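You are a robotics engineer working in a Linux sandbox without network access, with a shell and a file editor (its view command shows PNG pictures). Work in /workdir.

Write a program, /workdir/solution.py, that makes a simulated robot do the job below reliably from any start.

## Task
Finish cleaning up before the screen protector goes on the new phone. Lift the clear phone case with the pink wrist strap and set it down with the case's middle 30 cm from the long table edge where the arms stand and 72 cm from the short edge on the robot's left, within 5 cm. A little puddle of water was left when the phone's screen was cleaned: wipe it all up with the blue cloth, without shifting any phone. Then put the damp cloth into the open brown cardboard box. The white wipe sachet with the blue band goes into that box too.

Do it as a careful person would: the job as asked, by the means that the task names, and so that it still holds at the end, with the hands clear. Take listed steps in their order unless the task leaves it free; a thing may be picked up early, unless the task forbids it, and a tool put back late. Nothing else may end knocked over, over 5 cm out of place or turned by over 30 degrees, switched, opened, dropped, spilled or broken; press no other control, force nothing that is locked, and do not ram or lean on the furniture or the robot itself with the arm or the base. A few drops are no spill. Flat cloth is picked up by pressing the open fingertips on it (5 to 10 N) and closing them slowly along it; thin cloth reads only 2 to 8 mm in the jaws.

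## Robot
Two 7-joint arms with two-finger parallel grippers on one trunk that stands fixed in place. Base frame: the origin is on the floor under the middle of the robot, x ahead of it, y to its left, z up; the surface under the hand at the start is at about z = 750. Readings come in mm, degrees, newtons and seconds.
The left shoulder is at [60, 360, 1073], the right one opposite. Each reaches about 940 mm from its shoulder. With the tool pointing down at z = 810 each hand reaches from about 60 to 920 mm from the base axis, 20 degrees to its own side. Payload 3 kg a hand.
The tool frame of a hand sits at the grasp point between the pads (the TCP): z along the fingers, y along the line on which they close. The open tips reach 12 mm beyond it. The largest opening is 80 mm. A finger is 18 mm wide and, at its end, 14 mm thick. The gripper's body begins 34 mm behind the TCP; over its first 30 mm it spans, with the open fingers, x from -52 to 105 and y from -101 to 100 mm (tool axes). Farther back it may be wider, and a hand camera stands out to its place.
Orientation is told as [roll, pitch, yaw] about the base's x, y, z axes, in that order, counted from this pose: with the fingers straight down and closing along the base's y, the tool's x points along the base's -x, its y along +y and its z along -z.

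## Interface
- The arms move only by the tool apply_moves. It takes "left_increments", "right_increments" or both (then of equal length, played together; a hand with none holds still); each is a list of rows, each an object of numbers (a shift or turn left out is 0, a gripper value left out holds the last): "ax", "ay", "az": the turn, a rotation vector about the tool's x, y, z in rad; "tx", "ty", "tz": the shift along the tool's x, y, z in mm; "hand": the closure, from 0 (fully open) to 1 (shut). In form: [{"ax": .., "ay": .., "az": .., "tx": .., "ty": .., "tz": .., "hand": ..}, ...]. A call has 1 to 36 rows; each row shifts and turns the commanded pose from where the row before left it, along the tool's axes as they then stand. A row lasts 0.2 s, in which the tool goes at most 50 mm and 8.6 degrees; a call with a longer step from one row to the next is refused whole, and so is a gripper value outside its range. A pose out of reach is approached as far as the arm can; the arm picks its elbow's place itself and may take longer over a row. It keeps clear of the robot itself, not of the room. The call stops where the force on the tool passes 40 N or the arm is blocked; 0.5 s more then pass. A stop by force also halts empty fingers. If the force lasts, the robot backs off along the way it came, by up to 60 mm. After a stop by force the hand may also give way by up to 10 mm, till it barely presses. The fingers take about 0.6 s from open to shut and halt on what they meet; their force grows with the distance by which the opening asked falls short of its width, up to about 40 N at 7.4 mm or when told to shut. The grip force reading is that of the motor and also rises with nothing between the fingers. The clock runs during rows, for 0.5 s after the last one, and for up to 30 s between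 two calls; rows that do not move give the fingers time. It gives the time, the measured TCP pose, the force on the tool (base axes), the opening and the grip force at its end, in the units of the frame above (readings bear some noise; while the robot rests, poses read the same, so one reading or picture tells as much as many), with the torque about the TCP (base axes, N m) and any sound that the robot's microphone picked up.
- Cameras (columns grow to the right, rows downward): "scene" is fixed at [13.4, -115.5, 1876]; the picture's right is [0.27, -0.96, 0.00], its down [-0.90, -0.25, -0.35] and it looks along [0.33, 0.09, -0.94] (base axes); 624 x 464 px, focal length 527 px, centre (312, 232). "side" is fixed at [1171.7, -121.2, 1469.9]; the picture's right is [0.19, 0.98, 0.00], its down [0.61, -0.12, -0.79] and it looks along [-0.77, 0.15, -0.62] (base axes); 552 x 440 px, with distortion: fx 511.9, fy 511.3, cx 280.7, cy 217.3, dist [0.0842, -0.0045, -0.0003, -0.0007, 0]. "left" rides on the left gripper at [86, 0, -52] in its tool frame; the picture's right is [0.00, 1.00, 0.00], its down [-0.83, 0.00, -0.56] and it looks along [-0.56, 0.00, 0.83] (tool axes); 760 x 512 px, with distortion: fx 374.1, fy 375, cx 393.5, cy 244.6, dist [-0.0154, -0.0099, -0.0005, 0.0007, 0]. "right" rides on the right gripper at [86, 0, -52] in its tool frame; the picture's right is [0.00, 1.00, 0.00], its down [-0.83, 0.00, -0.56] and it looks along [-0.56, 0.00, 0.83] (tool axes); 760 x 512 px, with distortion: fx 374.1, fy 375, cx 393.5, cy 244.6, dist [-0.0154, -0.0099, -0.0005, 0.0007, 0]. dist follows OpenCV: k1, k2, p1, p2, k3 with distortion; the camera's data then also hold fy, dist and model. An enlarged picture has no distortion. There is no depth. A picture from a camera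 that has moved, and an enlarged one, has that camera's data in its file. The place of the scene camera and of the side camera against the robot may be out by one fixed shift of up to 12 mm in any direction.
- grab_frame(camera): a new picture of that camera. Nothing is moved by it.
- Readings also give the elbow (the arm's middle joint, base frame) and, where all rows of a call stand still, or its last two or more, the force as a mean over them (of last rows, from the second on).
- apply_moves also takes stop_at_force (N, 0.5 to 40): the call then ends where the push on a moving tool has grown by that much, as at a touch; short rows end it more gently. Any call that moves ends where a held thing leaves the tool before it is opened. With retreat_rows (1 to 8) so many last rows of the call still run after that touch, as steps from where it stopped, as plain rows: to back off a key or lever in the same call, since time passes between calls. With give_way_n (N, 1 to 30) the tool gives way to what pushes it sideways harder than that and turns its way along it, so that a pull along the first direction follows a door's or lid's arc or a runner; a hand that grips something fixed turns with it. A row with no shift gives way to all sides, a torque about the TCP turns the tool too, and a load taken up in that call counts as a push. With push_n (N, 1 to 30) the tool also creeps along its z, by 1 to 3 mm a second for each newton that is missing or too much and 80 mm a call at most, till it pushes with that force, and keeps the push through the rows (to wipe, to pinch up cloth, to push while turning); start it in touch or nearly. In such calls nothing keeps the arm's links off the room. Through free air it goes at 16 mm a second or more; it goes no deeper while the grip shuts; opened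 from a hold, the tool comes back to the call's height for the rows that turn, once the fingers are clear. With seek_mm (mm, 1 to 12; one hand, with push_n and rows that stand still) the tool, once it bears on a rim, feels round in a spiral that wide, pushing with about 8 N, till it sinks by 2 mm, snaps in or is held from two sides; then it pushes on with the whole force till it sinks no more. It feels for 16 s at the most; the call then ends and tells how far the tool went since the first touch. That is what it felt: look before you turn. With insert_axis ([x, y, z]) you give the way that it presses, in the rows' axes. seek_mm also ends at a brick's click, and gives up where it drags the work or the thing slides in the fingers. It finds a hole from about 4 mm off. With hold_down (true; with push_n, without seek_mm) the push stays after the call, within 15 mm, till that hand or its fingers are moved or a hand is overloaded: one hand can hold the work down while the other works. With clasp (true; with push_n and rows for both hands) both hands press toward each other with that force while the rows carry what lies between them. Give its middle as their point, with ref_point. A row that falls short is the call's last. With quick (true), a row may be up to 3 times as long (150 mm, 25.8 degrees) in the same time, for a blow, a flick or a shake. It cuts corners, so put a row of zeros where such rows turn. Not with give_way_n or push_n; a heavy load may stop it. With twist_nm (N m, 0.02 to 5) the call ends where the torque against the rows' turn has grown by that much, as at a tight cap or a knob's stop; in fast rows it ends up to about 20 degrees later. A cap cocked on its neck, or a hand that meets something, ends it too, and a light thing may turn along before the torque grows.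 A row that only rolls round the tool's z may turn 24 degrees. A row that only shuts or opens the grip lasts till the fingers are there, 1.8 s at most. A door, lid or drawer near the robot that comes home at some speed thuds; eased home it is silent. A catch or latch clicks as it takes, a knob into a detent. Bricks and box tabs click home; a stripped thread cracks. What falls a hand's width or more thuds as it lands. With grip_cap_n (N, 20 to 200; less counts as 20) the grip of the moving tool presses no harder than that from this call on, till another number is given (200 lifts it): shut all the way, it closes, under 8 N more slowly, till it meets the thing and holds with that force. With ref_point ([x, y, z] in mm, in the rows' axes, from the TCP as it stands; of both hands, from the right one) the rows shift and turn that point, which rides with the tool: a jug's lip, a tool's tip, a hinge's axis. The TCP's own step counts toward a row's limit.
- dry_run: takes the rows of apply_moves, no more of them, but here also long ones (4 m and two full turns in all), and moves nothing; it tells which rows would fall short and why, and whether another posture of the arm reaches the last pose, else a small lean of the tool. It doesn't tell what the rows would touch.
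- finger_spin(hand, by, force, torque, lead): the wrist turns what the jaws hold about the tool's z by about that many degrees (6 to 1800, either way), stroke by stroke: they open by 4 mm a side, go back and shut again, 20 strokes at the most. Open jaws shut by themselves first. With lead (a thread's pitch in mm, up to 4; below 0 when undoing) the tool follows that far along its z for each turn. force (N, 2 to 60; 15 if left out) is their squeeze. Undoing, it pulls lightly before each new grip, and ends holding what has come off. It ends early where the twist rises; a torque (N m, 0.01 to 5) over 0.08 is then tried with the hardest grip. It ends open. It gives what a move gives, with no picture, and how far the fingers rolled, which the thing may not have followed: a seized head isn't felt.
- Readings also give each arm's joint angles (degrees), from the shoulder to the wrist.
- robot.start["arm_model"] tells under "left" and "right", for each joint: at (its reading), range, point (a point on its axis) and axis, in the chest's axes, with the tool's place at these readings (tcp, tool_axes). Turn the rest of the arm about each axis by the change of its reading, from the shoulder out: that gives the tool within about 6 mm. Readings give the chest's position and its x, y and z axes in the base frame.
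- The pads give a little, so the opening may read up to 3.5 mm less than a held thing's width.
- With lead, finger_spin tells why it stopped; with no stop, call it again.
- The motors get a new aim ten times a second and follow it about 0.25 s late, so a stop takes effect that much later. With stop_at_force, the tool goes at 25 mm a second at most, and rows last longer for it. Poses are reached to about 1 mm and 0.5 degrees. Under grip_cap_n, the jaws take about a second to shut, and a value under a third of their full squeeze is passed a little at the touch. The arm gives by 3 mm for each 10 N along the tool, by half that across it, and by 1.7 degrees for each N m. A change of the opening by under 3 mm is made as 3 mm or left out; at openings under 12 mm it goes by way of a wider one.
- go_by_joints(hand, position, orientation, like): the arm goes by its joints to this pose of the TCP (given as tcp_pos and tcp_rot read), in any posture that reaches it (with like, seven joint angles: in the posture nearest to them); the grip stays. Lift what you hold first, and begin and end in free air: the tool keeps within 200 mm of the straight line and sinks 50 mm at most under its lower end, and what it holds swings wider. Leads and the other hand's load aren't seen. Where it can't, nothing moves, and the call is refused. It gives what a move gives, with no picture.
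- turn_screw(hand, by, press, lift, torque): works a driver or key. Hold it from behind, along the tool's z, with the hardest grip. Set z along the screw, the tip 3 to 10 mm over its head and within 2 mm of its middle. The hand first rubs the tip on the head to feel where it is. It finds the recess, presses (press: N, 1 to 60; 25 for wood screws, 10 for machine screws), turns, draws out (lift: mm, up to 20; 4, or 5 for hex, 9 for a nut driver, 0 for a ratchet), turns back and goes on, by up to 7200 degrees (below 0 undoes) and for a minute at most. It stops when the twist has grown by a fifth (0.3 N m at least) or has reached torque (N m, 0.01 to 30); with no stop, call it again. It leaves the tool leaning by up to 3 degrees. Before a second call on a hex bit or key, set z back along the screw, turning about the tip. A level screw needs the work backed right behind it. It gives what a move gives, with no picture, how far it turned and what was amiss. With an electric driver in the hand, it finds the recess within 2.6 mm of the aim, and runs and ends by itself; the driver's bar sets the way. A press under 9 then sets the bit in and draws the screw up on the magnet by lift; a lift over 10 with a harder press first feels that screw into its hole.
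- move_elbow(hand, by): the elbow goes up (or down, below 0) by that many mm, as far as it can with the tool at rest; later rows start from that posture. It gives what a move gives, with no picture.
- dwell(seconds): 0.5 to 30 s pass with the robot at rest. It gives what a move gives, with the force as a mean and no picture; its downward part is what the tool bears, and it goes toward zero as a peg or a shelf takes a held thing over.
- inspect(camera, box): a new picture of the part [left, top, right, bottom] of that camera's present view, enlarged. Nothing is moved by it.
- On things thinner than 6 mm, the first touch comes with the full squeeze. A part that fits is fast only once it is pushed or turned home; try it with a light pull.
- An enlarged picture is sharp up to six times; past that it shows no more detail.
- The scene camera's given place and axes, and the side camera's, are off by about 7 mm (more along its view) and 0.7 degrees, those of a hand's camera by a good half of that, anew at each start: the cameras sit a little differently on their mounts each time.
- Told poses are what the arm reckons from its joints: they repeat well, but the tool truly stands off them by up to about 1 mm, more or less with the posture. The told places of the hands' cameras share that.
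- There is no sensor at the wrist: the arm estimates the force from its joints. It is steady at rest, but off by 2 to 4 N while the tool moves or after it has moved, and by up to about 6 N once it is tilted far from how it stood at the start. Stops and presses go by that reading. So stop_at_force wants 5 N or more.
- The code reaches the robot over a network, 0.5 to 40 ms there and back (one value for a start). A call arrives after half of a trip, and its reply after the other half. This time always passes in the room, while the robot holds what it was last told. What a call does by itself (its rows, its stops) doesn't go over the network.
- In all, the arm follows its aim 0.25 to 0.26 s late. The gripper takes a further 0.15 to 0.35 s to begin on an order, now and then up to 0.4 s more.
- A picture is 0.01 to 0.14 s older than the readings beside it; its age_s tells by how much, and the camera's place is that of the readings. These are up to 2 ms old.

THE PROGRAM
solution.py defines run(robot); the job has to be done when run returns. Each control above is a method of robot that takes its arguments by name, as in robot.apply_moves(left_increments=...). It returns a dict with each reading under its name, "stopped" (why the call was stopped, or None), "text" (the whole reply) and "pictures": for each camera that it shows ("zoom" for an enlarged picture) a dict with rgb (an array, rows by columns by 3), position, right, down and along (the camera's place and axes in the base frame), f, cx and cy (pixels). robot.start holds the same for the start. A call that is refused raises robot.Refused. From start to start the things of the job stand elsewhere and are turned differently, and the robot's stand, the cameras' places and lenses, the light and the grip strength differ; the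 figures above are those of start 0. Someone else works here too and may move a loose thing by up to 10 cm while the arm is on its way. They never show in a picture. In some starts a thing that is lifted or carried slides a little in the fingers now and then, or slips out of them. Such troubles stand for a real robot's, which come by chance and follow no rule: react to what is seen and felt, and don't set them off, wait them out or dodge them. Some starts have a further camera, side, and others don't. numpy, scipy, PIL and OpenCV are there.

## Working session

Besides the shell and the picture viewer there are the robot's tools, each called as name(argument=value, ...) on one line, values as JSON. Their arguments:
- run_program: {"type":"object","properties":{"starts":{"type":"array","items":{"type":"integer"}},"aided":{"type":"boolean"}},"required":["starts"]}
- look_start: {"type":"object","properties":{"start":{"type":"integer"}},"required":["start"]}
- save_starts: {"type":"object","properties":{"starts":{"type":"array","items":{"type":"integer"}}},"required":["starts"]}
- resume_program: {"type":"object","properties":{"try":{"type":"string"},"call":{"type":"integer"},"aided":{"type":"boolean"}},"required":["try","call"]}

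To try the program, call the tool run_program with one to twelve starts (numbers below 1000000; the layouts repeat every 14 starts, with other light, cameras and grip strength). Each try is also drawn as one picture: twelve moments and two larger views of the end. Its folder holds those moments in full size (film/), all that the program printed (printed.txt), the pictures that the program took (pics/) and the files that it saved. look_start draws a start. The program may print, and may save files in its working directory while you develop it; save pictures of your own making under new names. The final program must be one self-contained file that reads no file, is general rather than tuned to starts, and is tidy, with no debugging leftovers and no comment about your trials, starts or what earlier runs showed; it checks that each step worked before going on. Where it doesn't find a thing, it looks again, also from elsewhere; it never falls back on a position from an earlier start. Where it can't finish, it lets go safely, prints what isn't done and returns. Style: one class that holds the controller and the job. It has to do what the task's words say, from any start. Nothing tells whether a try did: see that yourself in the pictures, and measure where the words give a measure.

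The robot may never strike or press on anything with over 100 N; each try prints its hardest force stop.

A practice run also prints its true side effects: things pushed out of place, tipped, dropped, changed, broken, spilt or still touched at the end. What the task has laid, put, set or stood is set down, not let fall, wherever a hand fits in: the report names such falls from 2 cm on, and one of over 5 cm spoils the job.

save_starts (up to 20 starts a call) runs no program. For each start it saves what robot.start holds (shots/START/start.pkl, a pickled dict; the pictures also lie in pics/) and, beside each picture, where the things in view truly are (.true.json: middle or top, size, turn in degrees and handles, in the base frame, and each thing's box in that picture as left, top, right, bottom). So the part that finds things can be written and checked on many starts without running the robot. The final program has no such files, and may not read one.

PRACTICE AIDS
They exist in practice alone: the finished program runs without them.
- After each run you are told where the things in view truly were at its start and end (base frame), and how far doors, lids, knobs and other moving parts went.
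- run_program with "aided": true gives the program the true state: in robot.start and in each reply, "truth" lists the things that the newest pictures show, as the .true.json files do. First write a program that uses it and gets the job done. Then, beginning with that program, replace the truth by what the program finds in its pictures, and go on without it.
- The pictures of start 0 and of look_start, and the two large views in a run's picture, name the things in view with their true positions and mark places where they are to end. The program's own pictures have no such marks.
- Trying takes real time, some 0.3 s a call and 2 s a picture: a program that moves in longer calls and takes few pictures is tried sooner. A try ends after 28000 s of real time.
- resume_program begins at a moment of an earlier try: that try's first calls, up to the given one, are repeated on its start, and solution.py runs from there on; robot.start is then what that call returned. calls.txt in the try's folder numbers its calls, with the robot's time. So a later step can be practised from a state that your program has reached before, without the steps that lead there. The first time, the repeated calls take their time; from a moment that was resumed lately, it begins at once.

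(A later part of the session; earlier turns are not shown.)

```bash
cd /workdir; cat src/c_vision.py
```

```text
    # ------------------------------------------------------------------ pictures

    @staticmethod
    def project(picture, points):
        """Pixel positions of points in the base frame."""
        ray = np.asarray(points, float) - picture["position"]
        depth = np.maximum(ray @ picture["along"], 1.0)
        x = np.clip(ray @ picture["right"] / depth, -1.6, 1.6)
        y = np.clip(ray @ picture["down"] / depth, -1.6, 1.6)
        if picture.get("dist") is not None:
            k1, k2, p1, p2, k3 = picture["dist"]
            r = x * x + y * y
            gain = 1 + r * (k1 + r * (k2 + r * k3))
            x, y = (x * gain + 2 * p1 * x * y + p2 * (r + 2 * x * x),
                    y * gain + 2 * p2 * x * y + p1 * (r + 2 * y * y))
        return np.stack([picture["cx"] + picture["f"] * x,
                         picture["cy"] + picture.get("fy", picture["f"]) * y], axis=-1)

    def silhouette(self, picture, points):
        """Mask of the convex body spanned by points in the base frame."""
        mask = np.zeros(picture["rgb"].shape[:2], np.uint8)
        hull = cv2.convexHull(np.round(self.project(picture, points) * 8).astype(np.int32))
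        return cv2.fillConvexPoly(mask, hull, 1, shift=3) > 0

    def tool_silhouette(self, picture, hand, points):
        frame = self.axes(*self.state[hand + "_tcp_rot"][::-1])
        return self.silhouette(picture, self.position(hand) + np.array(list(points)) @ frame.T)

    def prepare(self, picture, hand):
        """Correct the camera's place and add which pixels the fingers and their load leave free."""
        picture = dict(picture)
        error = self.camera_errors.get(hand, (0.0, 0.0))
        picture["position"] = picture["position"] - error[0] * picture["right"] - error[1] * picture["down"]
        half = self.opening(hand) / 2
        bodies = [[(x, side * (half + y), z) for x in (-13, 14) for y, z in ((-5, 16), (19, 16), (-5, -34), (32, -34))]
                  for side in (-1, 1)]
        if hand in self.grips:
            bodies.append(itertools.product((-30, 30), (-half - 3, half + 3), (-15, 25)))
        picture["free"] = ~np.any([self.tool_silhouette(picture, hand, body) for body in bodies], axis=0)
        return picture

    def grab(self, hand):
        return self.prepare(self.robot.grab_frame(camera=hand)["pictures"][hand], hand)

    def enlarge(self, hand, picture, points):
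        """An enlarged picture of the part of the present view that shows these points."""
        pixels = self.project(picture, points)
        size = picture["rgb"].shape[1::-1]
        low, high = np.clip(pixels.min(0), 0, size).astype(int), np.clip(pixels.max(0), 0, size).astype(int)
        if (high - low).min() < 30:
            return picture
        reply = self.robot.inspect(camera=hand, box=[*map(int, low), *map(int, high)])
        return self.prepare(reply["pictures"]["zoom"], hand)

    def viewpoint(self, place, distance, tilt, yaw):
        """TCP position, yaw and pitch that aim the camera at a place, straight down or tilted forward."""
        pitch = self.CAMERA_DOWN_PITCH - tilt
        frame = self.axes(yaw, pitch)
        camera = self.at_height(place[:2], self.TABLE) - distance * frame @ self.CAMERA_AXIS
        return camera - frame @ self.CAMERA_PLACE, yaw, pitch

    def look(self, hand, place, distance, tilt=0.0, yaw=0.0):
        self.travel(hand, *self.viewpoint(place, distance, tilt, yaw), opening=80.0)
        return self.grab(hand)

    def look_at(self, hand, place, distance):
        """Look at a place from as nearly above it as the arm comfortably gets."""
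        arm = np.array(place[:2]) - self.SHOULDER[hand]
        toward = self.bearing(arm)
        for tilt, yaw in ((0, 0), (0, toward + 2 * self.WRIST_MIDDLE[hand]), (12, toward), (24, toward)):
            position, _, pitch = self.viewpoint(place, distance, tilt, yaw)
            if self.reaches(hand, position, yaw, pitch):
                break
        return self.look(hand, place, distance, tilt, yaw)

    def top_view(self, picture, pose, half, z, res):
        """The level z as seen from above, with rows along the pose's heading and columns across it."""
        grid = self.lattice(*(np.arange(-reach, reach + res / 2, res) for reach in half))
        points = self.to_base(pose, grid)
        pixels = self.project(picture, self.at_height(points, z)).astype(np.float32)
        source = picture["rgb"].astype(np.float32)
        pixels_per_cell = res * picture["f"] / max(picture["position"][2] - z, 50.0)
        if pixels_per_cell > 1.2:
            source = cv2.GaussianBlur(source, (0, 0), 0.35 * pixels_per_cell)
        rgb = cv2.remap(source, pixels, None, cv2.INTER_LINEAR, borderMode=cv2.BORDER_REPLICATE)
        free = cv2.remap(picture["free"].astype(np.uint8), pixels, None, cv2.INTER_NEAREST) > 0
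        return {"rgb": rgb, "free": free, "points": points, "grid": grid, "res": res}

    @staticmethod
    def disc(size):
        size = max(3, int(round(size)) | 1)
        return cv2.getStructuringElement(cv2.MORPH_ELLIPSE, (size, size))

    @staticmethod
    def blueness(rgb):
        red, green, blue = rgb[..., 0], rgb[..., 1], rgb[..., 2]
        lead = np.minimum((blue - red) / (blue + red + 60) - 0.14, 2 * (blue - green) / (blue + green + 60) - 0.04)
        return np.clip(lead / 0.08, 0, 1)

    @staticmethod
    def pinkness(rgb):
        return ((rgb[..., 0] + rgb[..., 2]) / 2 - rgb[..., 1]) / (rgb.mean(-1) + 30)

    @staticmethod
    def edges(view, level, weak):
        """Direction of rising brightness, of length near 1 on any edge stronger than `weak` a cell."""
        smooth = cv2.GaussianBlur(np.log(level + 15), (0, 0), 0.9)
        rise = np.stack(np.gradient(smooth))
        return rise / np.sqrt((rise ** 2).sum(0) + weak ** 2) * view["free"]

    # ------------------------------------------------------------------ finding the things

    def evidence(self, name, view):
        """Maps of what speaks for the outline of that thing."""
        rgb = view["rgb"]
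        if name == "case":
            pink = self.pinkness(cv2.GaussianBlur(rgb, (0, 0), max(0.7, 1.2 / view["res"])))
            ridge = cv2.morphologyEx(pink, cv2.MORPH_TOPHAT, self.disc(15 / view["res"]))
            return [np.clip((ridge - 0.015) / 0.05, 0, 1) * view["free"]]
        if name == "puddle":
            return self.edges(view, rgb.mean(-1), 0.04)
        if name == "phone":
            along, across = self.edges(view, rgb.mean(-1), 0.03)
            return [along ** 2 - across ** 2, 2 * along * across]
        return [*self.edges(view, rgb[..., 2], 0.05), self.blueness(rgb) * view["free"]]

    def template(self, name, heading, res):
        """Filters that go with the maps of evidence; a full match scores about 1.

        A puddle is round, so its radius stands in for the heading.
        """
        half, radius = {"case": (np.subtract(self.CASE, 1), 11), "phone": (self.PHONE, 9),
                        "puddle": ((heading, heading), heading)}.get(name, (self.SACHET, 0))
        cells = int((np.hypot(*half) + 10) / res)
        grid = self.lattice(*[np.arange(-cells, cells + 1) * res] * 2)
        distance = self.outside((0, 0, heading), half, grid, radius)
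        width = max(0.8 * res, 1.3)
        line = np.exp(-0.5 * (distance / width) ** 2)
        line /= line.sum()
        along, across = np.gradient(distance, res)
        if name == "case":
            flanks = np.exp(-0.5 * ((np.abs(distance) - 8) / width) ** 2)
            return [line - 0.7 * flanks / flanks.sum()]
        if name == "puddle":
            return [-line * along, -line * across]
        if name == "phone":
            return [line * (along ** 2 - across ** 2), line * 2 * along * across]
        inside = distance < -1
        band = inside & (self.to_local((0, 0, heading), grid)[..., 0] > half[0] - self.SACHET_BAND)
        body = inside & ~band
        if name == "sachet back":
            return [-line * along, -line * across, -0.5 * inside / inside.sum()]
        return [-0.6 * line * along, -0.6 * line * across, 0.5 * (band / band.sum() - body / body.sum())]

    def match(self, name, picture, centre, reach, headings, res, z, count=1):
        """The best few poses of a thing within reach of a centre, each with its score."""
        border = 106 if name in ("case", "phone") else 48
        view = self.top_view(picture, (centre[0], centre[1], 0), np.add(reach, border), z, res)
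        maps = [layer.astype(np.float32) for layer in self.evidence(name, view)]
        scores = np.array([sum(cv2.filter2D(layer, -1, kernel.astype(np.float32), borderType=cv2.BORDER_CONSTANT)
                               for layer, kernel in zip(maps, self.template(name, heading, res)))
                           for heading in headings])
        allowed = (np.abs(view["grid"]) <= reach).all(-1) & (self.on_table(view["points"]) > -15)
        best = np.where(allowed, scores.max(0), -1)
        found = []
        for _ in range(count):
            cell = np.unravel_index(best.argmax(), best.shape)
            place = view["points"][cell]
            found.append((best[cell], np.array([*place, headings[scores[:, cell[0], cell[1]].argmax()]])))
            best[np.linalg.norm(view["points"] - place, axis=-1) < 40] = -1
        return found

    def search_area(self, picture, near, reach):
        """Centre and reach of a search: round a place, or all that the picture shows of the table."""
        return (near, (reach, reach)) if near is not None else (picture["position"], (400, 520))

    def candidates(self, name, picture, near, z, least, reach=130):
        """Well fitting poses of a thing, best first."""
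        headings = np.arange(0, 360, 10) if name.startswith("sachet") else np.arange(0, 180, 4)
        found = []
        for score, pose in self.match(name, picture, *self.search_area(picture, near, reach), headings, 2.0, z, 3):
            if score > 0.6 * least:
                fine = pose[2] + np.arange(-1, 1.01, 0.2) * (headings[1] * 0.75)
                depths = (0, -7, 7) if name == "case" else (0,)
                found.append(max((self.match(name, picture, pose, (5, 5), fine, 1.0, z + depth)[0] for depth in depths),
                                 key=lambda item: item[0]))
        return sorted((item for item in found if item[0] > least), key=lambda item: -item[0])

    def see_case(self, picture, near=None):
        """Pose of the case, heading toward its strap."""
        for score, pose in self.candidates("case", picture, near, self.TABLE + 10, 0.48):
            view = self.top_view(picture, pose, (200, 100), self.TABLE + 5, 2.0)
            pink = self.pinkness(cv2.GaussianBlur(view["rgb"], (0, 0), 1.0))
            strap = (pink > np.median(pink) + 0.045) & view["free"] & (view["rgb"].mean(-1) > 45)
            along = view["grid"][..., 0]
            lead = strap[along > self.CASE[0] + 8].sum() - strap[along < -self.CASE[0] - 8].sum()
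            if near is not None and abs(self.wrap(pose[2] - near[2], 180)) < 10 and self.gap(pose, near) < 20:
                lead += 150 * np.cos(np.radians(pose[2] - near[2]))
            return score, np.array([*pose[:2], self.wrap(pose[2] + 180 * (lead < 0))])
        return None

    def see_phone(self, picture, near=None):
        """Pose of the wet phone: the one at its known place, or else the one under a puddle."""
        if near is not None:
            for score, pose in self.candidates("phone", picture, near, self.SCREEN, 0.3, 20):
                turn = self.wrap(pose[2] - near[2], 180)
                if abs(turn) < 10:
                    return score, np.array([*pose[:2], near[2] + turn])
        area = self.search_area(picture, near, 130)
        for roundness, puddle in self.match("puddle", picture, *area, np.arange(16, 37, 2), 2.0, self.SCREEN, 6):
            if roundness < 0.5:
                break
            for score, pose in self.candidates("phone", picture, puddle, self.SCREEN, 0.3, 55):
                view = self.top_view(picture, pose, np.subtract(self.PHONE, 6), self.SCREEN, 2.0)
                level = np.log(view["rgb"].mean(-1) + 15)
                radius = np.linalg.norm(view["points"] - puddle[:2], axis=-1)
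                if radius.min() < 2:
                    glass, water = level[radius > puddle[2] + 6], np.median(level[radius < puddle[2]])
                    if np.percentile(glass, 75) + 0.2 < water < np.percentile(glass, 25) + 1.5:
                        return score + roundness, pose
        return None

    def see_water(self, picture, phone):
        """The screen as a top view with a mask of what is lighter than the glass, reflections included."""
        view = self.top_view(picture, phone, np.subtract(self.PHONE, (9, 4)), self.SCREEN, 0.5)
        level = np.log(cv2.GaussianBlur(view["rgb"].mean(-1), (0, 0), 1.5) + 15)
        patches = cv2.morphologyEx(level, cv2.MORPH_OPEN, self.disc(3))
        glass = ndimage.grey_opening(patches, size=(151, 1))
        hidden = ~view["free"] | (self.blueness(view["rgb"]) > 0.9)
        return dict(view, mask=(patches - glass > 0.25) | hidden, hidden=hidden)

    def see_sachet(self, picture, near=None, z=TABLE + 1.5):
        """Pose of the sachet, heading toward its blue band; near its last place also face down."""
        for score, pose in self.candidates("sachet", picture, near, z, 0.6):
            band = self.top_view(picture, (*self.to_base(pose, (17, 0)), pose[2]), (5, 23), z, 1.0)
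            if self.blueness(band["rgb"]).mean() > 0.3 and self.is_white(picture, pose, z, (-20, 5)):
                return score, pose
        if near is not None:
            for score, pose in self.candidates("sachet back", picture, near, z, 0.72):
                if all(self.is_white(picture, pose, z, part) for part in ((-21, -12), (-12, 12), (12, 21))):
                    return 0.5 * score, pose
        return None

    def is_white(self, picture, pose, z, part):
        """Whether that stretch of a sachet's face is colourless and lighter than the table round it."""
        view = self.top_view(picture, pose, (40, 40), z, 1.0)
        along, across = view["grid"][..., 0], np.abs(view["grid"][..., 1])
        face = np.median(view["rgb"][(along > part[0]) & (along < part[1]) & (across < 22)], axis=0)
        around = np.percentile(view["rgb"].mean(-1)[np.abs(view["grid"]).max(-1) > 33], 30)
        return np.ptp(face) < 0.36 * face.max() and face[0] < 1.2 * face[2] and face.mean() > 1.25 * around + 10

    def cloth_patch(self, picture, centre, reach):
        """The largest sharply bounded blue patch, as a top view with its mask."""
        view = self.top_view(picture, (centre[0], centre[1], 0), reach, self.TABLE + 3, 2.0)
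        blue = self.blueness(cv2.GaussianBlur(view["rgb"], (0, 0), 1.0)) > 0.6
        blue = cv2.morphologyEx((blue & view["free"]).astype(np.uint8), cv2.MORPH_OPEN, self.disc(5))
        labels, count = ndimage.label(blue)
        tint = view["rgb"][..., 2] - view["rgb"][..., 0]
        for label in 1 + np.argsort(-np.bincount(labels.ravel(), minlength=count + 1)[1:]):
            patch = (labels == label).astype(np.uint8)
            if patch.sum() * 4 < 2000:
                break
            ring = (cv2.dilate(patch, self.disc(13)) > cv2.dilate(patch, self.disc(5))) & view["free"]
            if ring.any() and np.percentile(tint[ring], 70) < 0.3 * np.median(tint[patch > 0]):
                return dict(view, mask=ndimage.binary_fill_holes(patch))
        return None

    def see_cloth(self, picture, near=None):
        """Pose of the blue cloth, scored by the area that shows."""
        view = self.cloth_patch(picture, *self.search_area(picture, near, 220))
        if view is None:
            return None
        points = view["points"][view["mask"]]
        heading = cv2.minAreaRect(points.astype(np.float32))[2]
        return len(points), np.array([*points.mean(0), self.wrap(heading, 90)])

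    def cloth_clings(self, hand):
        picture = self.grab(hand)
        half = self.opening(hand) / 2 + 25
        jaws = self.tool_silhouette(picture, hand, itertools.product((-15, 15), (-half, half), (-25, 14)))
        return (self.blueness(picture["rgb"].astype(np.float32))[jaws & picture["free"]] > 0.6).mean() > 0.1

    def box_outline(self, pose):
        low = self.RIM - self.FLAP_DROP
        levels = ((self.BOX_RIM, self.RIM), (self.BOX_RIM, self.TABLE),
                  ((self.BOX_FLAPS[0], self.BOX_RIM[1]), low), ((self.BOX_RIM[0], self.BOX_FLAPS[1]), low))
        return np.vstack([self.at_height(self.to_base(pose, self.corners(half)), z) for half, z in levels])

    def cardboard(self, picture, near):
        """Per pixel +1 for cardboard brown, -1 for anything else and 0 where the table is not in view."""
        rgb = cv2.GaussianBlur(picture["rgb"].astype(np.float32), (0, 0), 1.5)
        red, blue = rgb[..., 0], rgb[..., 2]
        rows, columns = np.indices(red.shape)
        rays = (picture["along"] * picture["f"] + np.multiply.outer(columns - picture["cx"], picture["right"])
                + np.multiply.outer(rows - picture["cy"], picture["down"]))
        sink = np.maximum(-rays[..., 2:], 1.0) / (picture["position"][2] - self.TABLE)
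        shown = picture["free"] & (self.on_table(picture["position"][:2] + rays[..., :2] / sink) > 8)
        warmth = (red - blue) / (red + blue + 70)
        shown &= self.blueness(rgb) < 0.9
        table = shown if near is None else shown & ~self.silhouette(picture, self.box_outline(near))
        usual = np.percentile(warmth[table], 40) if table.any() else 0.0
        return np.clip((warmth - usual - 0.065) / 0.025, -1, 1) * shown

    def see_box(self, pictures, near=None):
        """Pose of the box, fitted to its brown silhouette."""
        maps = [self.cardboard(picture, near) for picture in pictures]

        def support(pose):
            return sum(brown[self.silhouette(picture, self.box_outline(pose))].sum()
                       for picture, brown in zip(pictures, maps))

        if near is None:
            grid = self.lattice(np.arange(200, 1000, 10.0), np.arange(-700, 700, 10.0))
            votes = sum(cv2.remap(brown, self.project(picture, self.at_height(grid, self.RIM - 40)).astype(np.float32),
                                  None, cv2.INTER_NEAREST) for picture, brown in zip(pictures, maps))
            votes = cv2.blur(np.where(self.on_table(grid) > 0, votes, -1), (17, 17))
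            near = grid[np.unravel_index(votes.argmax(), votes.shape)]
        fits = []
        for heading in (near[2:] if len(near) > 2 else (0, 45, 90, 135)):
            pose = np.array([near[0], near[1], heading], float)
            score = support(pose)
            for step in (16, 8, 4, 2, 1):
                for _ in range(12):
                    trials = pose + np.vstack([np.eye(3), -np.eye(3)]) * (step, step, step / 2)
                    scores = [support(trial) for trial in trials]
                    if max(scores) <= score:
                        break
                    score, pose = max(scores), trials[np.argmax(scores)]
            fits.append((score, pose))
        score, pose = max(fits, key=lambda fit: fit[0])
        seen = sum(np.abs(brown[self.silhouette(picture, self.box_outline(pose))]).sum()
                   for picture, brown in zip(pictures, maps))
        return pose if seen > 5000 and score > 0.6 * seen else None

    def line_profile(self, picture, pose, half):
        """For each line along the pose's heading, the share of it that shows as an edge."""
        view = self.top_view(picture, pose, half, self.TABLE, 2.0)
        free = cv2.erode(view["free"].astype(np.uint8), self.disc(5)) > 0
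        along, across = self.edges(view, view["rgb"][..., :2].mean(-1), 0.03)
        share = ((across ** 2 - along ** 2) * free).sum(0) / np.maximum(free.sum(0), 0.6 * len(free))
        return share, view["points"][len(free) // 2]

    def see_table(self, pictures):
        """Pose of the table's near left corner, from its two edges in the survey pictures."""
        left_edges, near_edges = [], []
        for picture in pictures:
            x, y = picture["position"][:2]
            if y > 0:
                lines = []
                for heading in np.arange(-10, 10.1, 0.5):
                    share, points = self.line_profile(picture, (x + 130, 450, heading), (240, 260))
                    lines.append((share.max(), heading, *points[share.argmax()]))
                if max(lines)[0] > 0.45:
                    left_edges.append(max(lines)[1:])
        if not left_edges:
            return None
        heading, *on_left = np.mean(left_edges, axis=0)
        for picture in pictures:
            x, y = picture["position"][:2]
            if x < 470:
                middle = np.clip(y, -100, on_left[1] - 330)
                profiles = [self.line_profile(picture, (270, middle, heading - 90 + lean), (320, 110))
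                            for lean in (0, -0.5, 0.5, -1, 1)]
                share = np.max([profile[0] for profile in profiles], axis=0)
                peaks = np.flatnonzero((share > 0.55) & (share == ndimage.maximum_filter1d(share, 5)))
                if len(peaks):
                    near_edges.append(profiles[0][1][peaks[-1]])
        if not near_edges:
            return None
        ahead = self.to_local((0, 0, heading), near_edges)[:, 0]
        aside = self.to_local((0, 0, heading), on_left)[1]
        return np.array([*self.to_base((0, 0, heading), (ahead[ahead > ahead.max() - 18].mean(), aside)), heading])

    def see_clutter(self, pictures, centre, reach):
        """A map of the sharp outlines that show on the table in every picture that covers them."""
        seen, marked = False, True
        for picture in pictures:
            view = self.top_view(picture, (centre[0], centre[1], 0), reach, self.TABLE + 2, 2.0)
            strength = (self.edges(view, view["rgb"].max(-1), 0.09) ** 2).sum(0)
            outline = cv2.dilate((strength > 0.5).astype(np.uint8), self.disc(1 + len(pictures))) > 0
            seen, marked = seen | view["free"], marked & (outline | ~view["free"])
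        return {"mask": seen & marked, "origin": view["points"][0, 0]}

    @staticmethod
    def cluttered(clutter, points):
        """The share of these points (along their last but one axis) that lie on clutter."""
        cells = np.round((points - clutter["origin"]) / 2.0).astype(int)
        cells = np.clip(cells, 0, np.subtract(clutter["mask"].shape, 1))
        return clutter["mask"][cells[..., 0], cells[..., 1]].mean(-1)
```

```bash
cd /workdir; cat src/d_job.py; cat dev/trace.py
```

```text
    # ------------------------------------------------------------------ keeping track of the things

    def see(self, name, picture, near=None):
        return getattr(self, "see_" + name)(picture, near)

    def survey(self, names):
        """Look over the whole work area, each time from somewhat different places."""
        shift = self.spin(137.0 * self.surveys) @ (40.0 * min(self.surveys, 1), 0.0)
        self.surveys += 1
        pictures = [self.look(hand, place + shift, distance, tilt) for hand, place, distance, tilt in self.SURVEY]
        if self.table is None:
            self.table = self.see_table(pictures)
        if self.table is None:
            raise LookupError("the table's edges were not found")
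        box = self.see_box(pictures)
        if box is None and self.box is None:
            raise LookupError("the box was not found")
        if box is not None and (self.box is None or self.gap(box, self.box) > 20):
            turn = 0.0 if self.box is None else 180 * round((self.box[2] - box[2]) / 180)
            self.box = box + (0, 0, turn)
            self.measure_box()
        self.clutter = self.see_clutter(pictures, self.to_base(self.table, (300, -500)), (320, 520))
        for name in names:
            best = 0.0
            for picture in pictures:
                found = self.see(name, picture) if best < self.SURE[name] else None
                if found and found[0] > best:
                    best, self.places[name] = found

    def get_bearings(self):
        if self.box is None:
            self.survey(("case", "phone", "cloth", "sachet"))

    def measure_box(self):
        """Look into the box, note its pose and give a top view of its opening."""
        for _ in range(2):
            aim = self.box
            picture = self.look_at(self.nearest_hand(aim), aim, 430.0)
            seen = self.see_box([picture], aim)
            self.box = aim if seen is None else seen
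            if self.gap(self.box, aim) < 15:
                break
        view = self.top_view(picture, self.box, self.BOX_RIM + 25, self.RIM, 1.0)
        view["rgb"] = cv2.GaussianBlur(view["rgb"], (0, 0), 1.2)
        if "sachet" not in self.taken:
            self.box_without_sachet = view
        return view

    def sight(self, name, distance):
        """Look at a thing's last place and note where it lies now; give the picture if it shows there."""
        hand = self.nearest_hand(self.places[name])
        picture = self.look_at(hand, self.places[name], distance)
        found = self.see(name, picture, self.places[name])
        if found is None:
            return None
        self.places[name] = found[1]
        if hand not in self.camera_errors and name != "cloth" and distance < 350:
            picture = self.calibrate(hand, name, picture, distance)
        return picture

    def calibrate(self, hand, name, first, distance):
        """Learn how the camera sits shifted on its mount by seeing the same thing with the hand turned."""
        pose = self.places[name]
        views = [self.viewpoint(pose, distance, 0.0, self.yaw(hand) + turn) for turn in (90, -90, 60, -60)]
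        views = [view for view in views if self.reaches(hand, *view)]
        if not views:
            return first
        yaw = min(views[:2], key=lambda view: abs(self.wrist_turn(hand, *view[:2])[0]))[1]
        second = self.look(hand, pose, distance, 0.0, yaw)
        found = self.see(name, second, pose)
        if found is None:
            return first
        effects = [np.column_stack([picture["right"][:2], picture["down"][:2]]) for picture in (first, second)]
        error = np.linalg.solve(effects[0] - effects[1], pose[:2] - found[1][:2])
        self.places[name] = found[1]
        if np.linalg.norm(error) > 16:
            return second
        self.camera_errors[hand] = error
        self.places[name][:2] -= effects[1] @ error
        return self.prepare(second, hand)

    def find(self, name):
        """Pose of a thing and a close picture of it; if it has gone, look from higher up and all round."""
        for tries_left in (2, 1, 0):
            if name in self.places:
                picture = self.sight(name, 290.0) or (self.sight(name, 480.0) and self.sight(name, 290.0))
                if picture:
                    return self.places[name], picture
                del self.places[name]
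            if tries_left:
                self.survey((name,))
        raise LookupError("the %s was not found" % name)

    def hover(self, hand, name, target, yaw, opening, limit, pitch=0.0):
        """Come to rest over a thing and make sure that it has not been moved meanwhile."""
        self.approach = opening
        self.travel(hand, target, yaw, pitch, opening)
        known = self.places[name]
        found = self.see(name, self.grab(hand), known)
        if found and self.gap(found[1], known) > limit + 3 * self.mishaps:
            self.places[name] = found[1]
            raise RuntimeError("the %s has been moved" % name)
        return found and found[1]

    # ------------------------------------------------------------------ the case

    def case_spots(self, goal):
        """For each heading, what it costs to lay the case at the goal or at a stop on the way there."""
        close = self.lattice(*[np.arange(-21, 22, 7)] * 2).reshape(-1, 2)
        close = close[np.linalg.norm(close, axis=-1) < 23]
        stops = self.to_base(self.table, self.lattice(np.arange(60, 460, 15), np.arange(-800, -150, 15)))
        spots = np.vstack([goal + close, stops.reshape(-1, 2)])
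        is_stop = np.arange(len(spots)) >= len(close)
        distance = np.linalg.norm(spots - goal, axis=-1)
        body = self.lattice(np.linspace(-1, 1, 7) * self.CASE[0], np.linspace(-1, 1, 5) * self.CASE[1])
        strap = self.lattice(self.CASE[0] + np.linspace(0.2, 1, 5) * self.STRAP_LENGTH, (-40, 0, 40))
        shape = np.vstack([body.reshape(-1, 2), strap.reshape(-1, 2)])
        costs = {}
        for heading in range(-180, 180, 10):
            points = spots[:, None] + shape @ self.spin(heading).T
            room = np.min([self.from_box(self.at_height(points, self.TABLE)), self.on_table(points),
                           self.from_things(points, but=("case",)) - 15], axis=(0, 2))
            costs[heading] = (np.where(is_stop, 1000 + 0.5 * distance, 3 * distance)
                              + 4 * np.maximum(40 - room, 0) + 60 * np.maximum(8 - room, 0)
                              + 600 * self.cluttered(self.clutter, points))
        return spots, is_stop, costs

    def plan_case(self, pose, picture, goal):
        """Choose the hand, the hold on a long wall and the pose to lay the case in.

        Where the hand that can take the case does not reach the goal, it is laid within the other's reach.
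        """
        spots, is_stop, costs = self.case_spots(goal)
        clutter = self.see_clutter([picture], pose, (140, 140))
        plans = []
        for hand, hold, flip in itertools.product(self.SHOULDER, np.array(self.CASE_HOLDS), (0, 180)):
            start = self.at_height(self.to_base(pose, hold), self.ON_TABLE)
            if not self.fits(hand, start, pose[2] + flip):
                continue
            stroke = self.lattice((-9, 0, 9), np.sign(hold[1]) * np.arange(15, 31, 3)).reshape(-1, 2)
            finger = self.to_base(pose, hold + stroke)
            effort = (2000 * self.cluttered(clutter, finger) + 2000 * (self.from_things(finger, ("case",)).min() < 3)
                      + abs(hold[0] - 25))
            for heading, cost in costs.items():
                yaw = heading + flip
                glide = np.array([(*self.spin(heading) @ (hold + (back, 0)), z) for back, z in self.CASE_GLIDE])
                ways = self.at_height(spots, 0)[:, None] + glide
                ends = ways[:, -1]
                relayed = (self.reaches(self.other_hand(hand), ends, yaw)
                           | self.reaches(self.other_hand(hand), ends, yaw + 180))
                usable = self.reaches(hand, ways, yaw).all(-1) & (relayed | ~is_stop)
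                turn = sum(self.wrist_turn(hand, ends, yaw)) - sum(self.wrist_turn(hand, start, pose[2] + flip))
                total = np.where(usable, cost + effort + 0.3 * np.abs(turn), np.inf)
                for index in np.argsort(total)[:8]:
                    if np.isfinite(total[index]) and self.hand_clearance(ways[index], yaw).min() > self.BOX_MARGIN:
                        plans.append((total[index], hand, hold, flip, np.array([*spots[index], heading])))
                        break
        if not plans:
            raise LookupError("no hand can take the case where it lies")
        return min(plans, key=lambda plan: plan[0])[1:]

    def pick_case(self, hand, pose, hold, flip):
        """Pinch one long wall, with one finger inside the case and one outside."""
        point = self.to_base(pose, hold)
        self.hover(hand, "case", (*point, self.TABLE + 85), pose[2] + flip, 32.0, 12)
        self.case_laid = False
        self.move(hand, (*point, self.ON_TABLE + 28), pose[2] + flip, step=20.0)
        if self.touch_down(hand, self.ON_TABLE - 5) > self.ON_TABLE + 8 + 5 * self.mishaps:
            raise RuntimeError("a finger came down on the case's wall")
        self.play(hand, self.shift_rows(hand, (0, 0, 2), 2))
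        self.play(hand, [{"hand": closure} for closure in (0.7, 0.8, 0.9, 1.0)] + [{}], grip_cap_n=200)
        self.take(hand, "case", 0.15, 4.0, 130.0)
        self.rise(hand, self.position(hand)[2] + 30, 10.0)
        self.rise(hand, self.CASE_CARRY, 25.0)

    def plan_carry(self, hand, pose, hold, flip, target):
        """Way points that keep the hanging strap off the box, and the case well over the table beside it."""
        above = np.array([*self.to_base(target, (self.CASE_GLIDE[0][0], 0)), target[2]])
        first, last = (sum(self.wrist_turn(hand, self.to_base(end, hold), end[2] + flip)) for end in (pose, above))
        route = np.array([pose[:2], *self.round_box(pose[:2], above[:2], 115.0), above[:2]])
        lengths = np.cumsum([0, *np.linalg.norm(np.diff(route, axis=0), axis=-1)])
        stations = np.linspace(0, lengths[-1], int(lengths[-1] / 65) + 2)
        points = np.column_stack([np.interp(stations, lengths, values) for values in route.T])
        shifts = np.arange(-70, 71, 5)
        ways = [(0.0, first, [])]

        def cheapest_to(yaw):
            return min(((total + (yaw - before) ** 2, way) for total, before, way in ways), key=lambda item: item[0])

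        for point, course in zip(points[1:], self.bearing(points[2:] - points[:-2])):
            middles, longer = self.to_base((*point, course), np.outer(shifts, (0, 1))), []
            risk = (np.maximum(125 - self.on_table(middles), 0) ** 2 + 10 * np.abs(shifts)
                    + np.maximum(125 - self.outside(self.box, self.BOX_RIM, middles), 0) ** 2)
            for yaw in np.arange(min(first, last) - 60, max(first, last) + 60, 5):
                positions = self.at_height(middles + self.spin(yaw - flip) @ hold, self.CASE_CARRY)
                strap = self.outside(self.box, self.BOX_RIM, middles + self.spin(yaw - flip) @ (self.CASE[0], 0))
                unwound = np.isclose(sum(self.wrist_turn(hand, positions, yaw)), yaw)
                usable = unwound & self.reaches(hand, positions, yaw)
                cost = risk + 10 * np.maximum(72 - strap, 0) ** 2 + 1e6 * ~usable
                total, way = cheapest_to(yaw)
                longer.append((total + cost.min(), yaw, way + [(positions[cost.argmin()], yaw)]))
            ways = longer
        return cheapest_to(last)[1] + [(self.at_height(self.to_base(above, hold), self.CASE_CARRY), last)]

    def lay_case(self, hand, hold, flip, target):
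        """Glide the case down backward, so that the strap trails out flat and does not prop it up."""
        glide = [(*self.to_base(target, hold + (back, 0)), z) for back, z in self.CASE_GLIDE]
        for tries_left in (2, 1, 0):
            for point in glide[1:]:
                self.move(hand, point, target[2] + flip, step=10.0)
            if self.touch_down(hand, self.ON_TABLE - 6, force=8) < self.ON_TABLE + 8 or not tries_left:
                break
            self.rise(hand, self.CASE_CARRY - 50, 15.0)
            self.move(hand, glide[0], step=15.0)
        self.places["case"] = target
        self.case_laid = True
        self.let_go(hand, 28.0)

    def move_case(self, tolerance=GOAL_TOLERANCE):
        goal = self.to_base(self.table, self.GOAL_FROM_EDGES)
        for _ in range(4):
            pose, picture = self.find("case")
            if self.case_laid and self.gap(pose, goal) < tolerance:
                return
            hand, hold, flip, target = self.plan_case(pose, picture, goal)
            way = self.plan_carry(hand, pose, hold, flip, target)
            self.pick_case(hand, pose, hold, flip)
            self.follow(hand, way, 28.0)
            self.lay_case(hand, hold, flip, target)
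        raise LookupError("the case cannot be brought to its place")

    # ------------------------------------------------------------------ the cloth and the puddle

    def plan_cloth(self, hand, pose, picture):
        """A pinch near the cloth's middle with both fingertips on it and on the same level."""
        view = self.cloth_patch(picture, pose, (160, 160))
        if view is None:
            raise RuntimeError("the cloth does not show clearly")
        cloth = {"mask": view["mask"], "origin": view["points"][0, 0]}
        shifts = self.lattice(*[np.arange(-60, 61, 10)] * 2).reshape(-1, 2)
        places = self.at_height(pose[:2] + shifts, self.ON_TABLE)
        stroke = self.lattice((-9, 9), np.linspace(-54, 54, 9)).reshape(-1, 2)
        plans = []
        for turn in range(0, 360, 15):
            points = places[:, None, :2] + stroke @ self.spin(pose[2] + turn).T
            room = self.from_things(points, but=("cloth",))
            level = (room.min(-1) > 5) | (room.max(-1) < -5)
            cost = (np.linalg.norm(shifts, axis=-1) + 150 * (1 - self.cluttered(cloth, points))
                    + abs(self.wrap(turn, 90)) + 0.1 * np.abs(self.wrist_turn(hand, places, pose[2] + turn)[0]))
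            usable = level & (self.on_table(points).min(-1) > 0) & self.fits(hand, places, pose[2] + turn)
            plans += [(cost[index], places[index, :2], pose[2] + turn) for index in np.flatnonzero(usable)]
        return min(plans, key=lambda plan: plan[0], default=None)

    def pick_cloth(self):
        """Press the open fingertips on the cloth and close them slowly along it."""
        pose, picture = self.find("cloth")
        for hand in (self.nearest_hand(pose), self.other_hand(self.nearest_hand(pose))):
            plan = self.plan_cloth(hand, pose, picture)
            if plan:
                break
        else:
            raise LookupError("no hand can take the cloth where it lies")
        _, point, yaw = plan
        self.hover(hand, "cloth", (*point, self.TABLE + 110), yaw, 80.0, 30)
< truncated lines 266-330 >
...   raise LookupError("the box leaves no room to wipe")
        return yaw, np.vstack([lanes[len(lanes) // 2][0]] + [lane[::(-1) ** count] for count, lane in enumerate(lanes)])

    def sweep(self, hand, wet, spacing):
        """Wipe to and fro, so lightly that the phone stays where it is."""
        yaw, way = self.plan_sweep(hand, self.water["grid"][wet], spacing)
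        self.travel(hand, way[0] + (0, 0, 70), yaw)
        self.move(hand, way[0] + (0, 0, 20), yaw, step=12.0)
        self.touch_down(hand, way[0][2] - 4)
        rows = self.shift_rows(hand, (0, 0, 0.5), 1)
        for leg in np.diff(way, axis=0):
            rows += self.shift_rows(hand, leg, 7.0)
        if self.play(hand, rows):
            raise RuntimeError("the wiping was stopped")
        self.rise(hand, self.TABLE + 110, 15.0)

    def wipe_phone(self):
        if self.water is None:
            phone, picture = self.find("phone")
            self.water = self.screen_view(self.nearest_hand(phone), picture)
        hand = self.pick_cloth()
        wet = self.check_screen(hand, self.water["mask"], 1)
        for spacing in (12.0, 9.0, 7.0):
            if wet.any():
                self.sweep(hand, wet, spacing)
            wet = self.check_screen(hand, np.ones_like(wet), 3)
            if not wet.any():
                return
        if cv2.erode(wet.astype(np.uint8), self.disc(11)).any():
            raise LookupError("water is left on the phone")

    # ------------------------------------------------------------------ the sachet

    def sachet_grips(self, hand, places, heading, clutter, margin):
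        """What each of the four grips across the sachet costs at each of these places."""
        level = self.at_height(places, self.ON_TABLE)
        costs = []
        for turn in (0, 90, 180, 270):
            yaw = heading + turn
            spread = np.outer((-1, 1), self.SACHET[turn % 180 == 0] + np.array([13, 17, 22])).ravel()
            tips = places[:, None] + self.lattice((-9, 9), spread).reshape(-1, 2) @ self.spin(yaw).T
            room = np.minimum(self.hand_clearance(level, yaw), self.hand_clearance(level, yaw, self.SEAT_ANGLE))
            usable = (self.reaches(hand, level, yaw) & self.reaches(hand, level, yaw, self.SEAT_ANGLE)
                      & (room > margin) & (self.on_table(tips).min(-1) > 0)
                      & (self.from_things(tips, but=("sachet",)).min(-1) > 3))
            cost = (300 * self.cluttered(clutter, tips) + 0.2 * np.abs(self.wrist_turn(hand, level, yaw)[0])
                    + np.maximum(40 - room, 0))
            costs.append(np.where(usable, cost, np.inf))
        return np.array(costs)

    def plan_drag(self, hand, pose, clutter):
        """The shortest slide to a place with room for a grip, and how the shut fingertips bear for it."""
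        shifts = self.lattice(*[np.arange(-150, 151, 10.0)] * 2).reshape(-1, 2)
        way = pose[:2] + shifts[:, None] * np.linspace(0, 1, 8)[:, None]
        room = np.min([self.from_box(self.at_height(way, self.TABLE)), self.on_table(way),
                       self.from_things(way, but=("sachet",))], axis=0)
        costs = (self.sachet_grips(hand, way[:, -1], pose[2], clutter, self.BOX_MARGIN + 14).min(0)
                 + np.linalg.norm(shifts, axis=-1) + 5 * np.maximum(50 - room, 0).mean(-1))
        costs[(room.min(-1) < np.minimum(room[:, 0] - 2, 38)) | (np.linalg.norm(shifts, axis=-1) < 15)] = np.inf
        shift = self.at_height(shifts[costs.argmin()], 0)
        stances = []
        for yaw, pitch, lead in itertools.product(range(-180, 180, 10), (0, -8, -16, -22), (0, 9)):
            contact = self.at_height(pose[:2], self.TABLE + 3) + lead * shift / np.linalg.norm(shift)
            position = contact - self.axes(yaw, pitch) @ (9 * (pitch < 0), 0, self.TIP)
            ends = position + np.outer((0, 0.5, 1), shift)
            clearance = self.hand_clearance(ends, yaw, pitch).min()
            if clearance > -8 and self.reaches(hand, ends, yaw, pitch).all():
                merit = (min(clearance, self.BOX_MARGIN) + 0.2 * pitch - 0.5 * lead
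                         - 0.02 * abs(self.wrist_turn(hand, position, yaw)[0]))
                stances.append((merit, position, yaw, pitch))
        if not np.isfinite(costs.min()) or not stances:
            raise LookupError("there is no room to take the sachet")
        return (shift, *max(stances, key=lambda stance: stance[0])[1:])

    def drag_sachet(self, hand, pose, clutter):
        """Slide the sachet out into the open under the shut fingertips."""
        shift, position, yaw, pitch = self.plan_drag(hand, pose, clutter)
        self.travel(hand, (*position[:2], self.OVER_BOX), yaw, pitch, 30.0)
        self.hover(hand, "sachet", position + (0, 0, 25), yaw, 30.0, 10, pitch)
        self.move(hand, position + (0, 0, 7), yaw, pitch, step=6.0, opening=0.0)
        self.touch_down(hand, position[2] - 5, 0.5)
        self.play(hand, self.shift_rows(hand, (0, 0, -4.5), 1.0) + self.shift_rows(hand, shift * 1.08, 5.0))
        self.play(hand, self.shift_rows(hand, (0, 0, 30), 10.0))
        self.places["sachet"] = pose + shift

    def pinch_sachet(self, hand, pose, turn):
        """Take the sachet by two edges and roll the pads onto them, which seats it deeper in the jaws."""
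        width = 2 * self.SACHET[turn % 180 == 0]
        seen = self.hover(hand, "sachet", (*pose[:2], self.ON_TABLE + 26), pose[2] + turn, width + 14, 8)
        if seen is None:
            raise RuntimeError("the sachet is no longer under the hand")
        yaw = pose[2] + turn + self.wrap(seen[2] - pose[2], 90)
        raised = 11.0 * (self.from_things(pose[:2], but=("sachet",)) < 0)
        self.move(hand, (*(seen[:2] + pose[:2]) / 2, self.ON_TABLE + 7 + raised), yaw, step=7.0)
        self.touch_down(hand, self.ON_TABLE - 4, 0.5)
        self.play(hand, [{"hand": 1.0}, {}, {}], grip_cap_n=20)
        self.take(hand, "sachet", width - 5, width + 4, 20.0)
        roll = [{"ay": np.radians(self.SEAT_ANGLE / 8), "tz": -0.2}] * 8
        if self.play(hand, roll, ref_point=[-9, 0, self.TIP]):
            raise RuntimeError("the sachet could not be seated")
        self.rise(hand, self.position(hand)[2] + 15, 5.0)
        self.move(hand, (*pose[:2], self.TABLE + 110), yaw, step=20.0)

    def pick_sachet(self):
        for _ in range(3):
            pose, picture = self.find("sachet")
            clutter = self.see_clutter([picture], pose, (200, 200))
            hands = (self.nearest_hand(pose), self.other_hand(self.nearest_hand(pose)))
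            for hand in hands:
                costs = self.sachet_grips(hand, pose[None, :2], pose[2], clutter, self.BOX_MARGIN)[:, 0]
                if np.isfinite(costs.min()):
                    self.pinch_sachet(hand, pose, 90 * int(costs.argmin()))
                    return hand
            self.drag_sachet(hands[0], pose, clutter)
        raise LookupError("the sachet cannot be brought into the open")

    # ------------------------------------------------------------------ the box

    def shows_in_box(self, name):
        """Whether the box holds a blue patch clear of its rim (the cloth) or a new pale one (the sachet)."""
        view = self.measure_box()
        inside = (np.abs(view["grid"]) < self.BOX_RIM - 3).all(-1)
        if name == "cloth":
            red, _, blue = cv2.split(view["rgb"])
            labels, _ = ndimage.label((blue - red > 0.15 * (blue + red + 20)) & view["free"])
            patches = [labels == label for label in np.unique(labels[inside]) if label]
            cloth = max(patches, key=np.count_nonzero, default=labels < 0)
            return cloth.sum() > 500 and inside[cloth].mean() > 0.97
        gain = np.log((view["rgb"].min(-1) + 15) / (self.box_without_sachet["rgb"].min(-1) + 15))
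        paler = (gain - np.median(gain[inside]) > 0.3) & inside & view["free"]
        return cv2.morphologyEx(paler.astype(np.uint8), cv2.MORPH_OPEN, self.disc(9)).sum() > 200

    def hover_over_box(self, hand):
        """Bring the load over the box; if the box seems to have been moved, find it from higher up."""
        for _ in range(3):
            box = self.box
            yaw = self.easiest_yaw(hand, self.at_height(box[:2], self.OVER_BOX + 30), (box[2], box[2] + 180))
            if yaw is None:
                raise LookupError("the %s hand does not reach the box" % hand)
            self.travel(hand, (*box[:2], self.OVER_BOX + 75), yaw)
            seen = self.see_box([self.grab(hand)], box)
            if seen is not None and self.gap(seen, box) < 20:
                break
            self.travel(hand, (*self.to_base((*box[:2], yaw), (-50, 0)), self.RIM + 300), yaw)
            seen = self.see_box([self.grab(hand)], box)
            if seen is None or self.gap(seen, box) < 20:
                break
            self.box = seen
        self.travel(hand, (*self.box[:2], self.RIM + 25), yaw)

    def lower_into_box(self, hand):
        """Let go as deep in the box as the fingers reach; the hand itself is wider than the opening."""
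        self.hover_over_box(hand)
        self.sink(hand, self.RELEASE, 5.0, 10)
        if self.position(hand)[2] > self.RIM:
            raise RuntimeError("the fingers met something over the box")
        self.places[self.grips[hand]["name"]] = self.box.copy()
        self.let_go(hand, 70.0)

    def put_away(self, name, pick):
        hand = next((hand for hand, grip in self.grips.items() if grip["name"] == name), None)
        if hand or name not in self.taken or not self.shows_in_box(name):
            self.lower_into_box(hand or pick())
            if not self.shows_in_box(name):
                raise RuntimeError("the %s does not show inside the box" % name)
        self.places.pop(name, None)

    # ------------------------------------------------------------------ the job

    def attempt(self, step):
        """Carry out a step, starting it afresh after each mishap; tell whether it worked."""
        self.mishaps = 0
        while self.mishaps < self.PATIENCE:
            try:
                self.get_bearings()
                step()
                return True
            except (RuntimeError, LookupError, self.robot.Refused) as trouble:
                print("Trouble:", trouble)
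                self.mishaps += self.PATIENCE // 2 if isinstance(trouble, LookupError) else 1
                self.recover()
        return False

    def run(self):
        steps = (("moving the case", self.move_case),
                 ("wiping the phone", self.wipe_phone),
                 ("putting the cloth into the box", lambda: self.put_away("cloth", self.pick_cloth)),
                 ("putting the sachet into the box", lambda: self.put_away("sachet", self.pick_sachet)),
                 ("moving the case", lambda: self.move_case(self.GOAL_TOLERANCE + 7)))
        done = {title: self.attempt(step) for title, step in steps}
        self.attempt(lambda: [self.park(hand) for hand in self.SHOULDER])
        undone = [title for title in done if not done[title]]
        print("Not done: " + ", ".join(undone) if undone else "All done.")


def run(robot):
    DeskCleanup(robot).run()


def _trace():
    import pickle, traceback
    log = open('trace.txt', 'w')
    def fmt(v):
        if isinstance(v, dict): return 'pic' if 'rgb' in v else '{}'
        if isinstance(v, np.ndarray) and v.dtype == bool: return '%.0fmm2' % (v.sum() / 4)
        if isinstance(v, np.ndarray): return str(np.round(v, 1).tolist()) if v.size < 7 else 'n=%d' % len(v)
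        if isinstance(v, (tuple, list)): return '(' + ','.join(map(fmt, v)) + ')' if len(v) < 7 else 'n=%d' % len(v)
        if isinstance(v, (float, np.floating)): return '%.1f' % v
        return 'fn' if callable(v) else str(v)
    count = [0]; tiles = []
    def wrapm(name, args):
        f = getattr(DeskCleanup, name)
        def g(self, *a, **k):
            try:
                r = f(self, *a, **k)
            except (RuntimeError, LookupError) as e:
                print('%.0f ! %s %r' % (self.state['clock'], name, e), {h: (self.position(h).tolist(), self.opening(h)) for h in self.SHOULDER} if name in ('take', 'touch_down', 'play', 'sink') else '', file=log, flush=True)
                if name == 'play': print('    ', self.state['stopped'], file=log)
                raise
            if name == 'play':
                if r and 'as much as' not in r: print('%.0f stop: %s' % (self.state['clock'], r[:110]), self.opening(a[0]), file=log, flush=True)
                return r
            extra = ' open %.1f' % self.opening(a[0]) if name == 'take' else ' err %s' % fmt(self.camera_errors.get(a[0])) if name == 'calibrate' else ' %s %s' % (fmt(self.places['phone']), '') if name == 'check_screen' else ''
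            if name == 'plan_sweep': w = self.to_local(self.places['phone'], r[1][:, :2]); extra = ' ' + str(np.round(w).astype(int).tolist()).replace(' ', '')
            if name == 'hover_over_box': extra = ' ' + fmt(self.box)
            print('%.0f %s%s -> %s%s' % (self.state['clock'], name, fmt(a[:args]) if args else '', fmt(r), extra), file=log, flush=True)
            return r
        setattr(DeskCleanup, name, g)
    for n, k in (('find', 1), ('calibrate', 1), ('plan_case', 0), ('touch_down', 0), ('take', 2), ('check_screen', 0), ('shows_in_box', 1), ('plan_drag', 0), ('survey', 1), ('plan_sweep', 0), ('cloth_clings', 0), ('play', 0), ('hover_over_box', 0), ('hover', 2)): wrapm(n, k)
    def tile(view):
        im = np.clip(255 * (view['rgb'] / 255) ** 0.6, 0, 255).astype(np.uint8)[..., ::-1].copy()
        cv2.drawContours(im, cv2.findContours(view['mask'].astype(np.uint8), cv2.RETR_LIST, cv2.CHAIN_APPROX_NONE)[0], -1, (0, 0, 255), 1)
        return im
    water = DeskCleanup.see_water
    def sw(self, picture, phone):
        count[0] += 1; pickle.dump((picture, phone), open('water%d.pkl' % count[0], 'wb')); v = water(self, picture, phone); tiles.append(tile(v)); cv2.imwrite('screens.png', np.hstack(tiles)); return v
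    DeskCleanup.see_water = sw
    mb = DeskCleanup.measure_box
    def m(self):
        p = mb(self); count[0] += 1; pickle.dump((p, self.box, self.table), open('box%d.pkl' % count[0], 'wb')); self.lastbox = p; return p
    DeskCleanup.measure_box = m
    rn = DeskCleanup.run
    def run2(self):
        rn(self)
        if 'phone' in self.places:
            try:
                ph = self.places['phone']; p = self.look_at('left', ph, 290.0)
                p = self.enlarge('left', p, self.at_height(self.to_base(ph, self.corners(np.add(self.PHONE, 8))), self.SCREEN)); self.park('left')
                g = lambda v: np.clip(255 * (v['rgb'] / 255) ** 0.7, 0, 255).astype(np.uint8)[:250, :, ::-1]
                cv2.imwrite('final.png', np.hstack([g(self.top_view(p, ph, (90, 46), self.SCREEN, 0.72)), g(self.lastbox)]))
            except Exception: traceback.print_exc()
        print('table', fmt(self.table), 'clock', self.state['clock'])
    DeskCleanup.run = run2
_trace()
```

```bash
cd /workdir; grep -n "def pick_cloth" -A 85 src/d_job.py
```

```text
255:    def pick_cloth(self):
256-        """Press the open fingertips on the cloth and close them slowly along it."""
257-        pose, picture = self.find("cloth")
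258-        for hand in (self.nearest_hand(pose), self.other_hand(self.nearest_hand(pose))):
259-            plan = self.plan_cloth(hand, pose, picture)
260-            if plan:
261-                break
262-        else:
263-            raise LookupError("no hand can take the cloth where it lies")
264-        _, point, yaw = plan
265-        self.hover(hand, "cloth", (*point, self.TABLE + 110), yaw, 80.0, 30)
266-        self.move(hand, (*point, self.ON_TABLE + 22), yaw, step=20.0)
267-        self.touch_down(hand, self.ON_TABLE - 5)
268-        self.press(hand, 4.0 + self.mishaps)
269-        for _ in range(3):
270-            closures = np.arange(1.0, 1 - self.opening(hand) / 80, -0.065)[::-1]
271-            if not self.play(hand, [{"hand": closure} for closure in closures] + [{"hand": 1.0}], grip_cap_n=200):
272-                break
273-        self.take(hand, "cloth", 0.7, 25.0, 70.0)
274-        self.rise(hand, self.TABLE + 110, 15.0)
275-        return hand
276-
277-    def screen_view(self, hand, picture):
278-        phone = self.places["phone"]
279-        corners = self.at_height(self.to_base(phone, self.corners(np.add(self.PHONE, 8))), self.SCREEN)
280-        return self.see_water(self.enlarge(hand, picture, corners), phone)
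281-
282-    def check_screen(self, hand, wet, views):
283-        """Look at the phone past the held cloth, note its pose and tell which of the wet cells still show.
284-
285-        Water keeps its place on the screen from view to view, while reflections do not.
286-        """
287-        outward = np.sign(self.SHOULDER[hand][1])
288-        seen = 0
289-        for ahead, aside, z in ((-20, 150, 190), (-70, -110, 260), (-90, 190, 280), (-20, 100, 400)):
290-            phone = self.places["phone"]
291-            self.travel(hand, (phone[0] + ahead, phone[1] + outward * aside, self.TABLE + z), 0.0)
292-            picture = self.grab(hand)
293-            found = self.see_phone(picture, phone)
294-            if found:
295-                self.places["phone"] = found[1]
296-                view = self.screen_view(hand, picture)
297-                seen += view["hidden"][wet].mean() < 0.1
298-                wet = view["mask"] & (cv2.dilate(wet.astype(np.uint8), self.disc(11)) > 0)
299-            if seen >= views or not wet.any():
300-                break
301-        if not seen and wet.any():
302-            raise RuntimeError("the phone's screen does not show")
303-        return wet
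304-
305-    def plan_sweep(self, hand, water, spacing):
306-        """The yaw and the way of a wipe in lanes along the screen, from a dry place on.
307-
308-        The lanes cover the water as far as the box leaves room for the hand.
309-        """
310-        phone = self.places["phone"]
311-        limit = np.subtract(self.PHONE, (18, 9))
312-        low, high = (np.clip(end, -limit, limit) for end in (water.min(0) - (14, 2), water.max(0) + (14, 2)))
313-        raster = self.lattice(np.linspace(low[0], high[0], 21),
314-                              np.linspace(low[1], high[1], int((high[1] - low[1]) / spacing) + 2))
315-        raster = self.at_height(self.to_base(phone, raster), self.SCREEN + self.TIP)
316-        for axis in (0, 1):
317-            if self.from_box(raster.take(0, axis)).mean() < self.from_box(raster.take(-1, axis)).mean():
318-                raster = np.flip(raster, axis)
319-        drops = self.to_base(phone, water[::len(water) // 400 + 1])
320-        options = []
321-        for yaw in phone[2] + np.arange(0, 360, 15):
322-            room = self.fits(hand, raster, yaw, margin=6.0)
323-            missed = np.linalg.norm(drops[:, None] - raster[room][:, :2], axis=-1).min(-1, initial=200) - spacing / 2
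324-            cost = (5 * np.mean(np.maximum(missed, 0) ** 2) - 30 * room.mean()
325-                    + 0.1 * abs(self.wrap(yaw - phone[2], 180)) + 0.01 * abs(self.wrist_turn(hand, phone, yaw)[0]))
326-            options.append((cost, yaw, room))
327-        _, yaw, room = min(options, key=lambda option: option[0])
328-        lanes = [lane[free][[0, -1]] for lane, free in zip(raster.swapaxes(0, 1), room.T) if free.any()]
329-        if not lanes:
330-            raise LookupError("the box leaves no room to wipe")
331-        return yaw, np.vstack([lanes[len(lanes) // 2][0]] + [lane[::(-1) ** count] for count, lane in enumerate(lanes)])
332-
333-    def sweep(self, hand, wet, spacing):
334-        """Wipe to and fro, so lightly that the phone stays where it is."""
335-        yaw, way = self.plan_sweep(hand, self.water["grid"][wet], spacing)
336-        self.travel(hand, way[0] + (0, 0, 70), yaw)
337-        self.move(hand, way[0] + (0, 0, 20), yaw, step=12.0)
338-        self.touch_down(hand, way[0][2] - 4)
339-        rows = self.shift_rows(hand, (0, 0, 0.5), 1)
340-        for leg in np.diff(way, axis=0):
```

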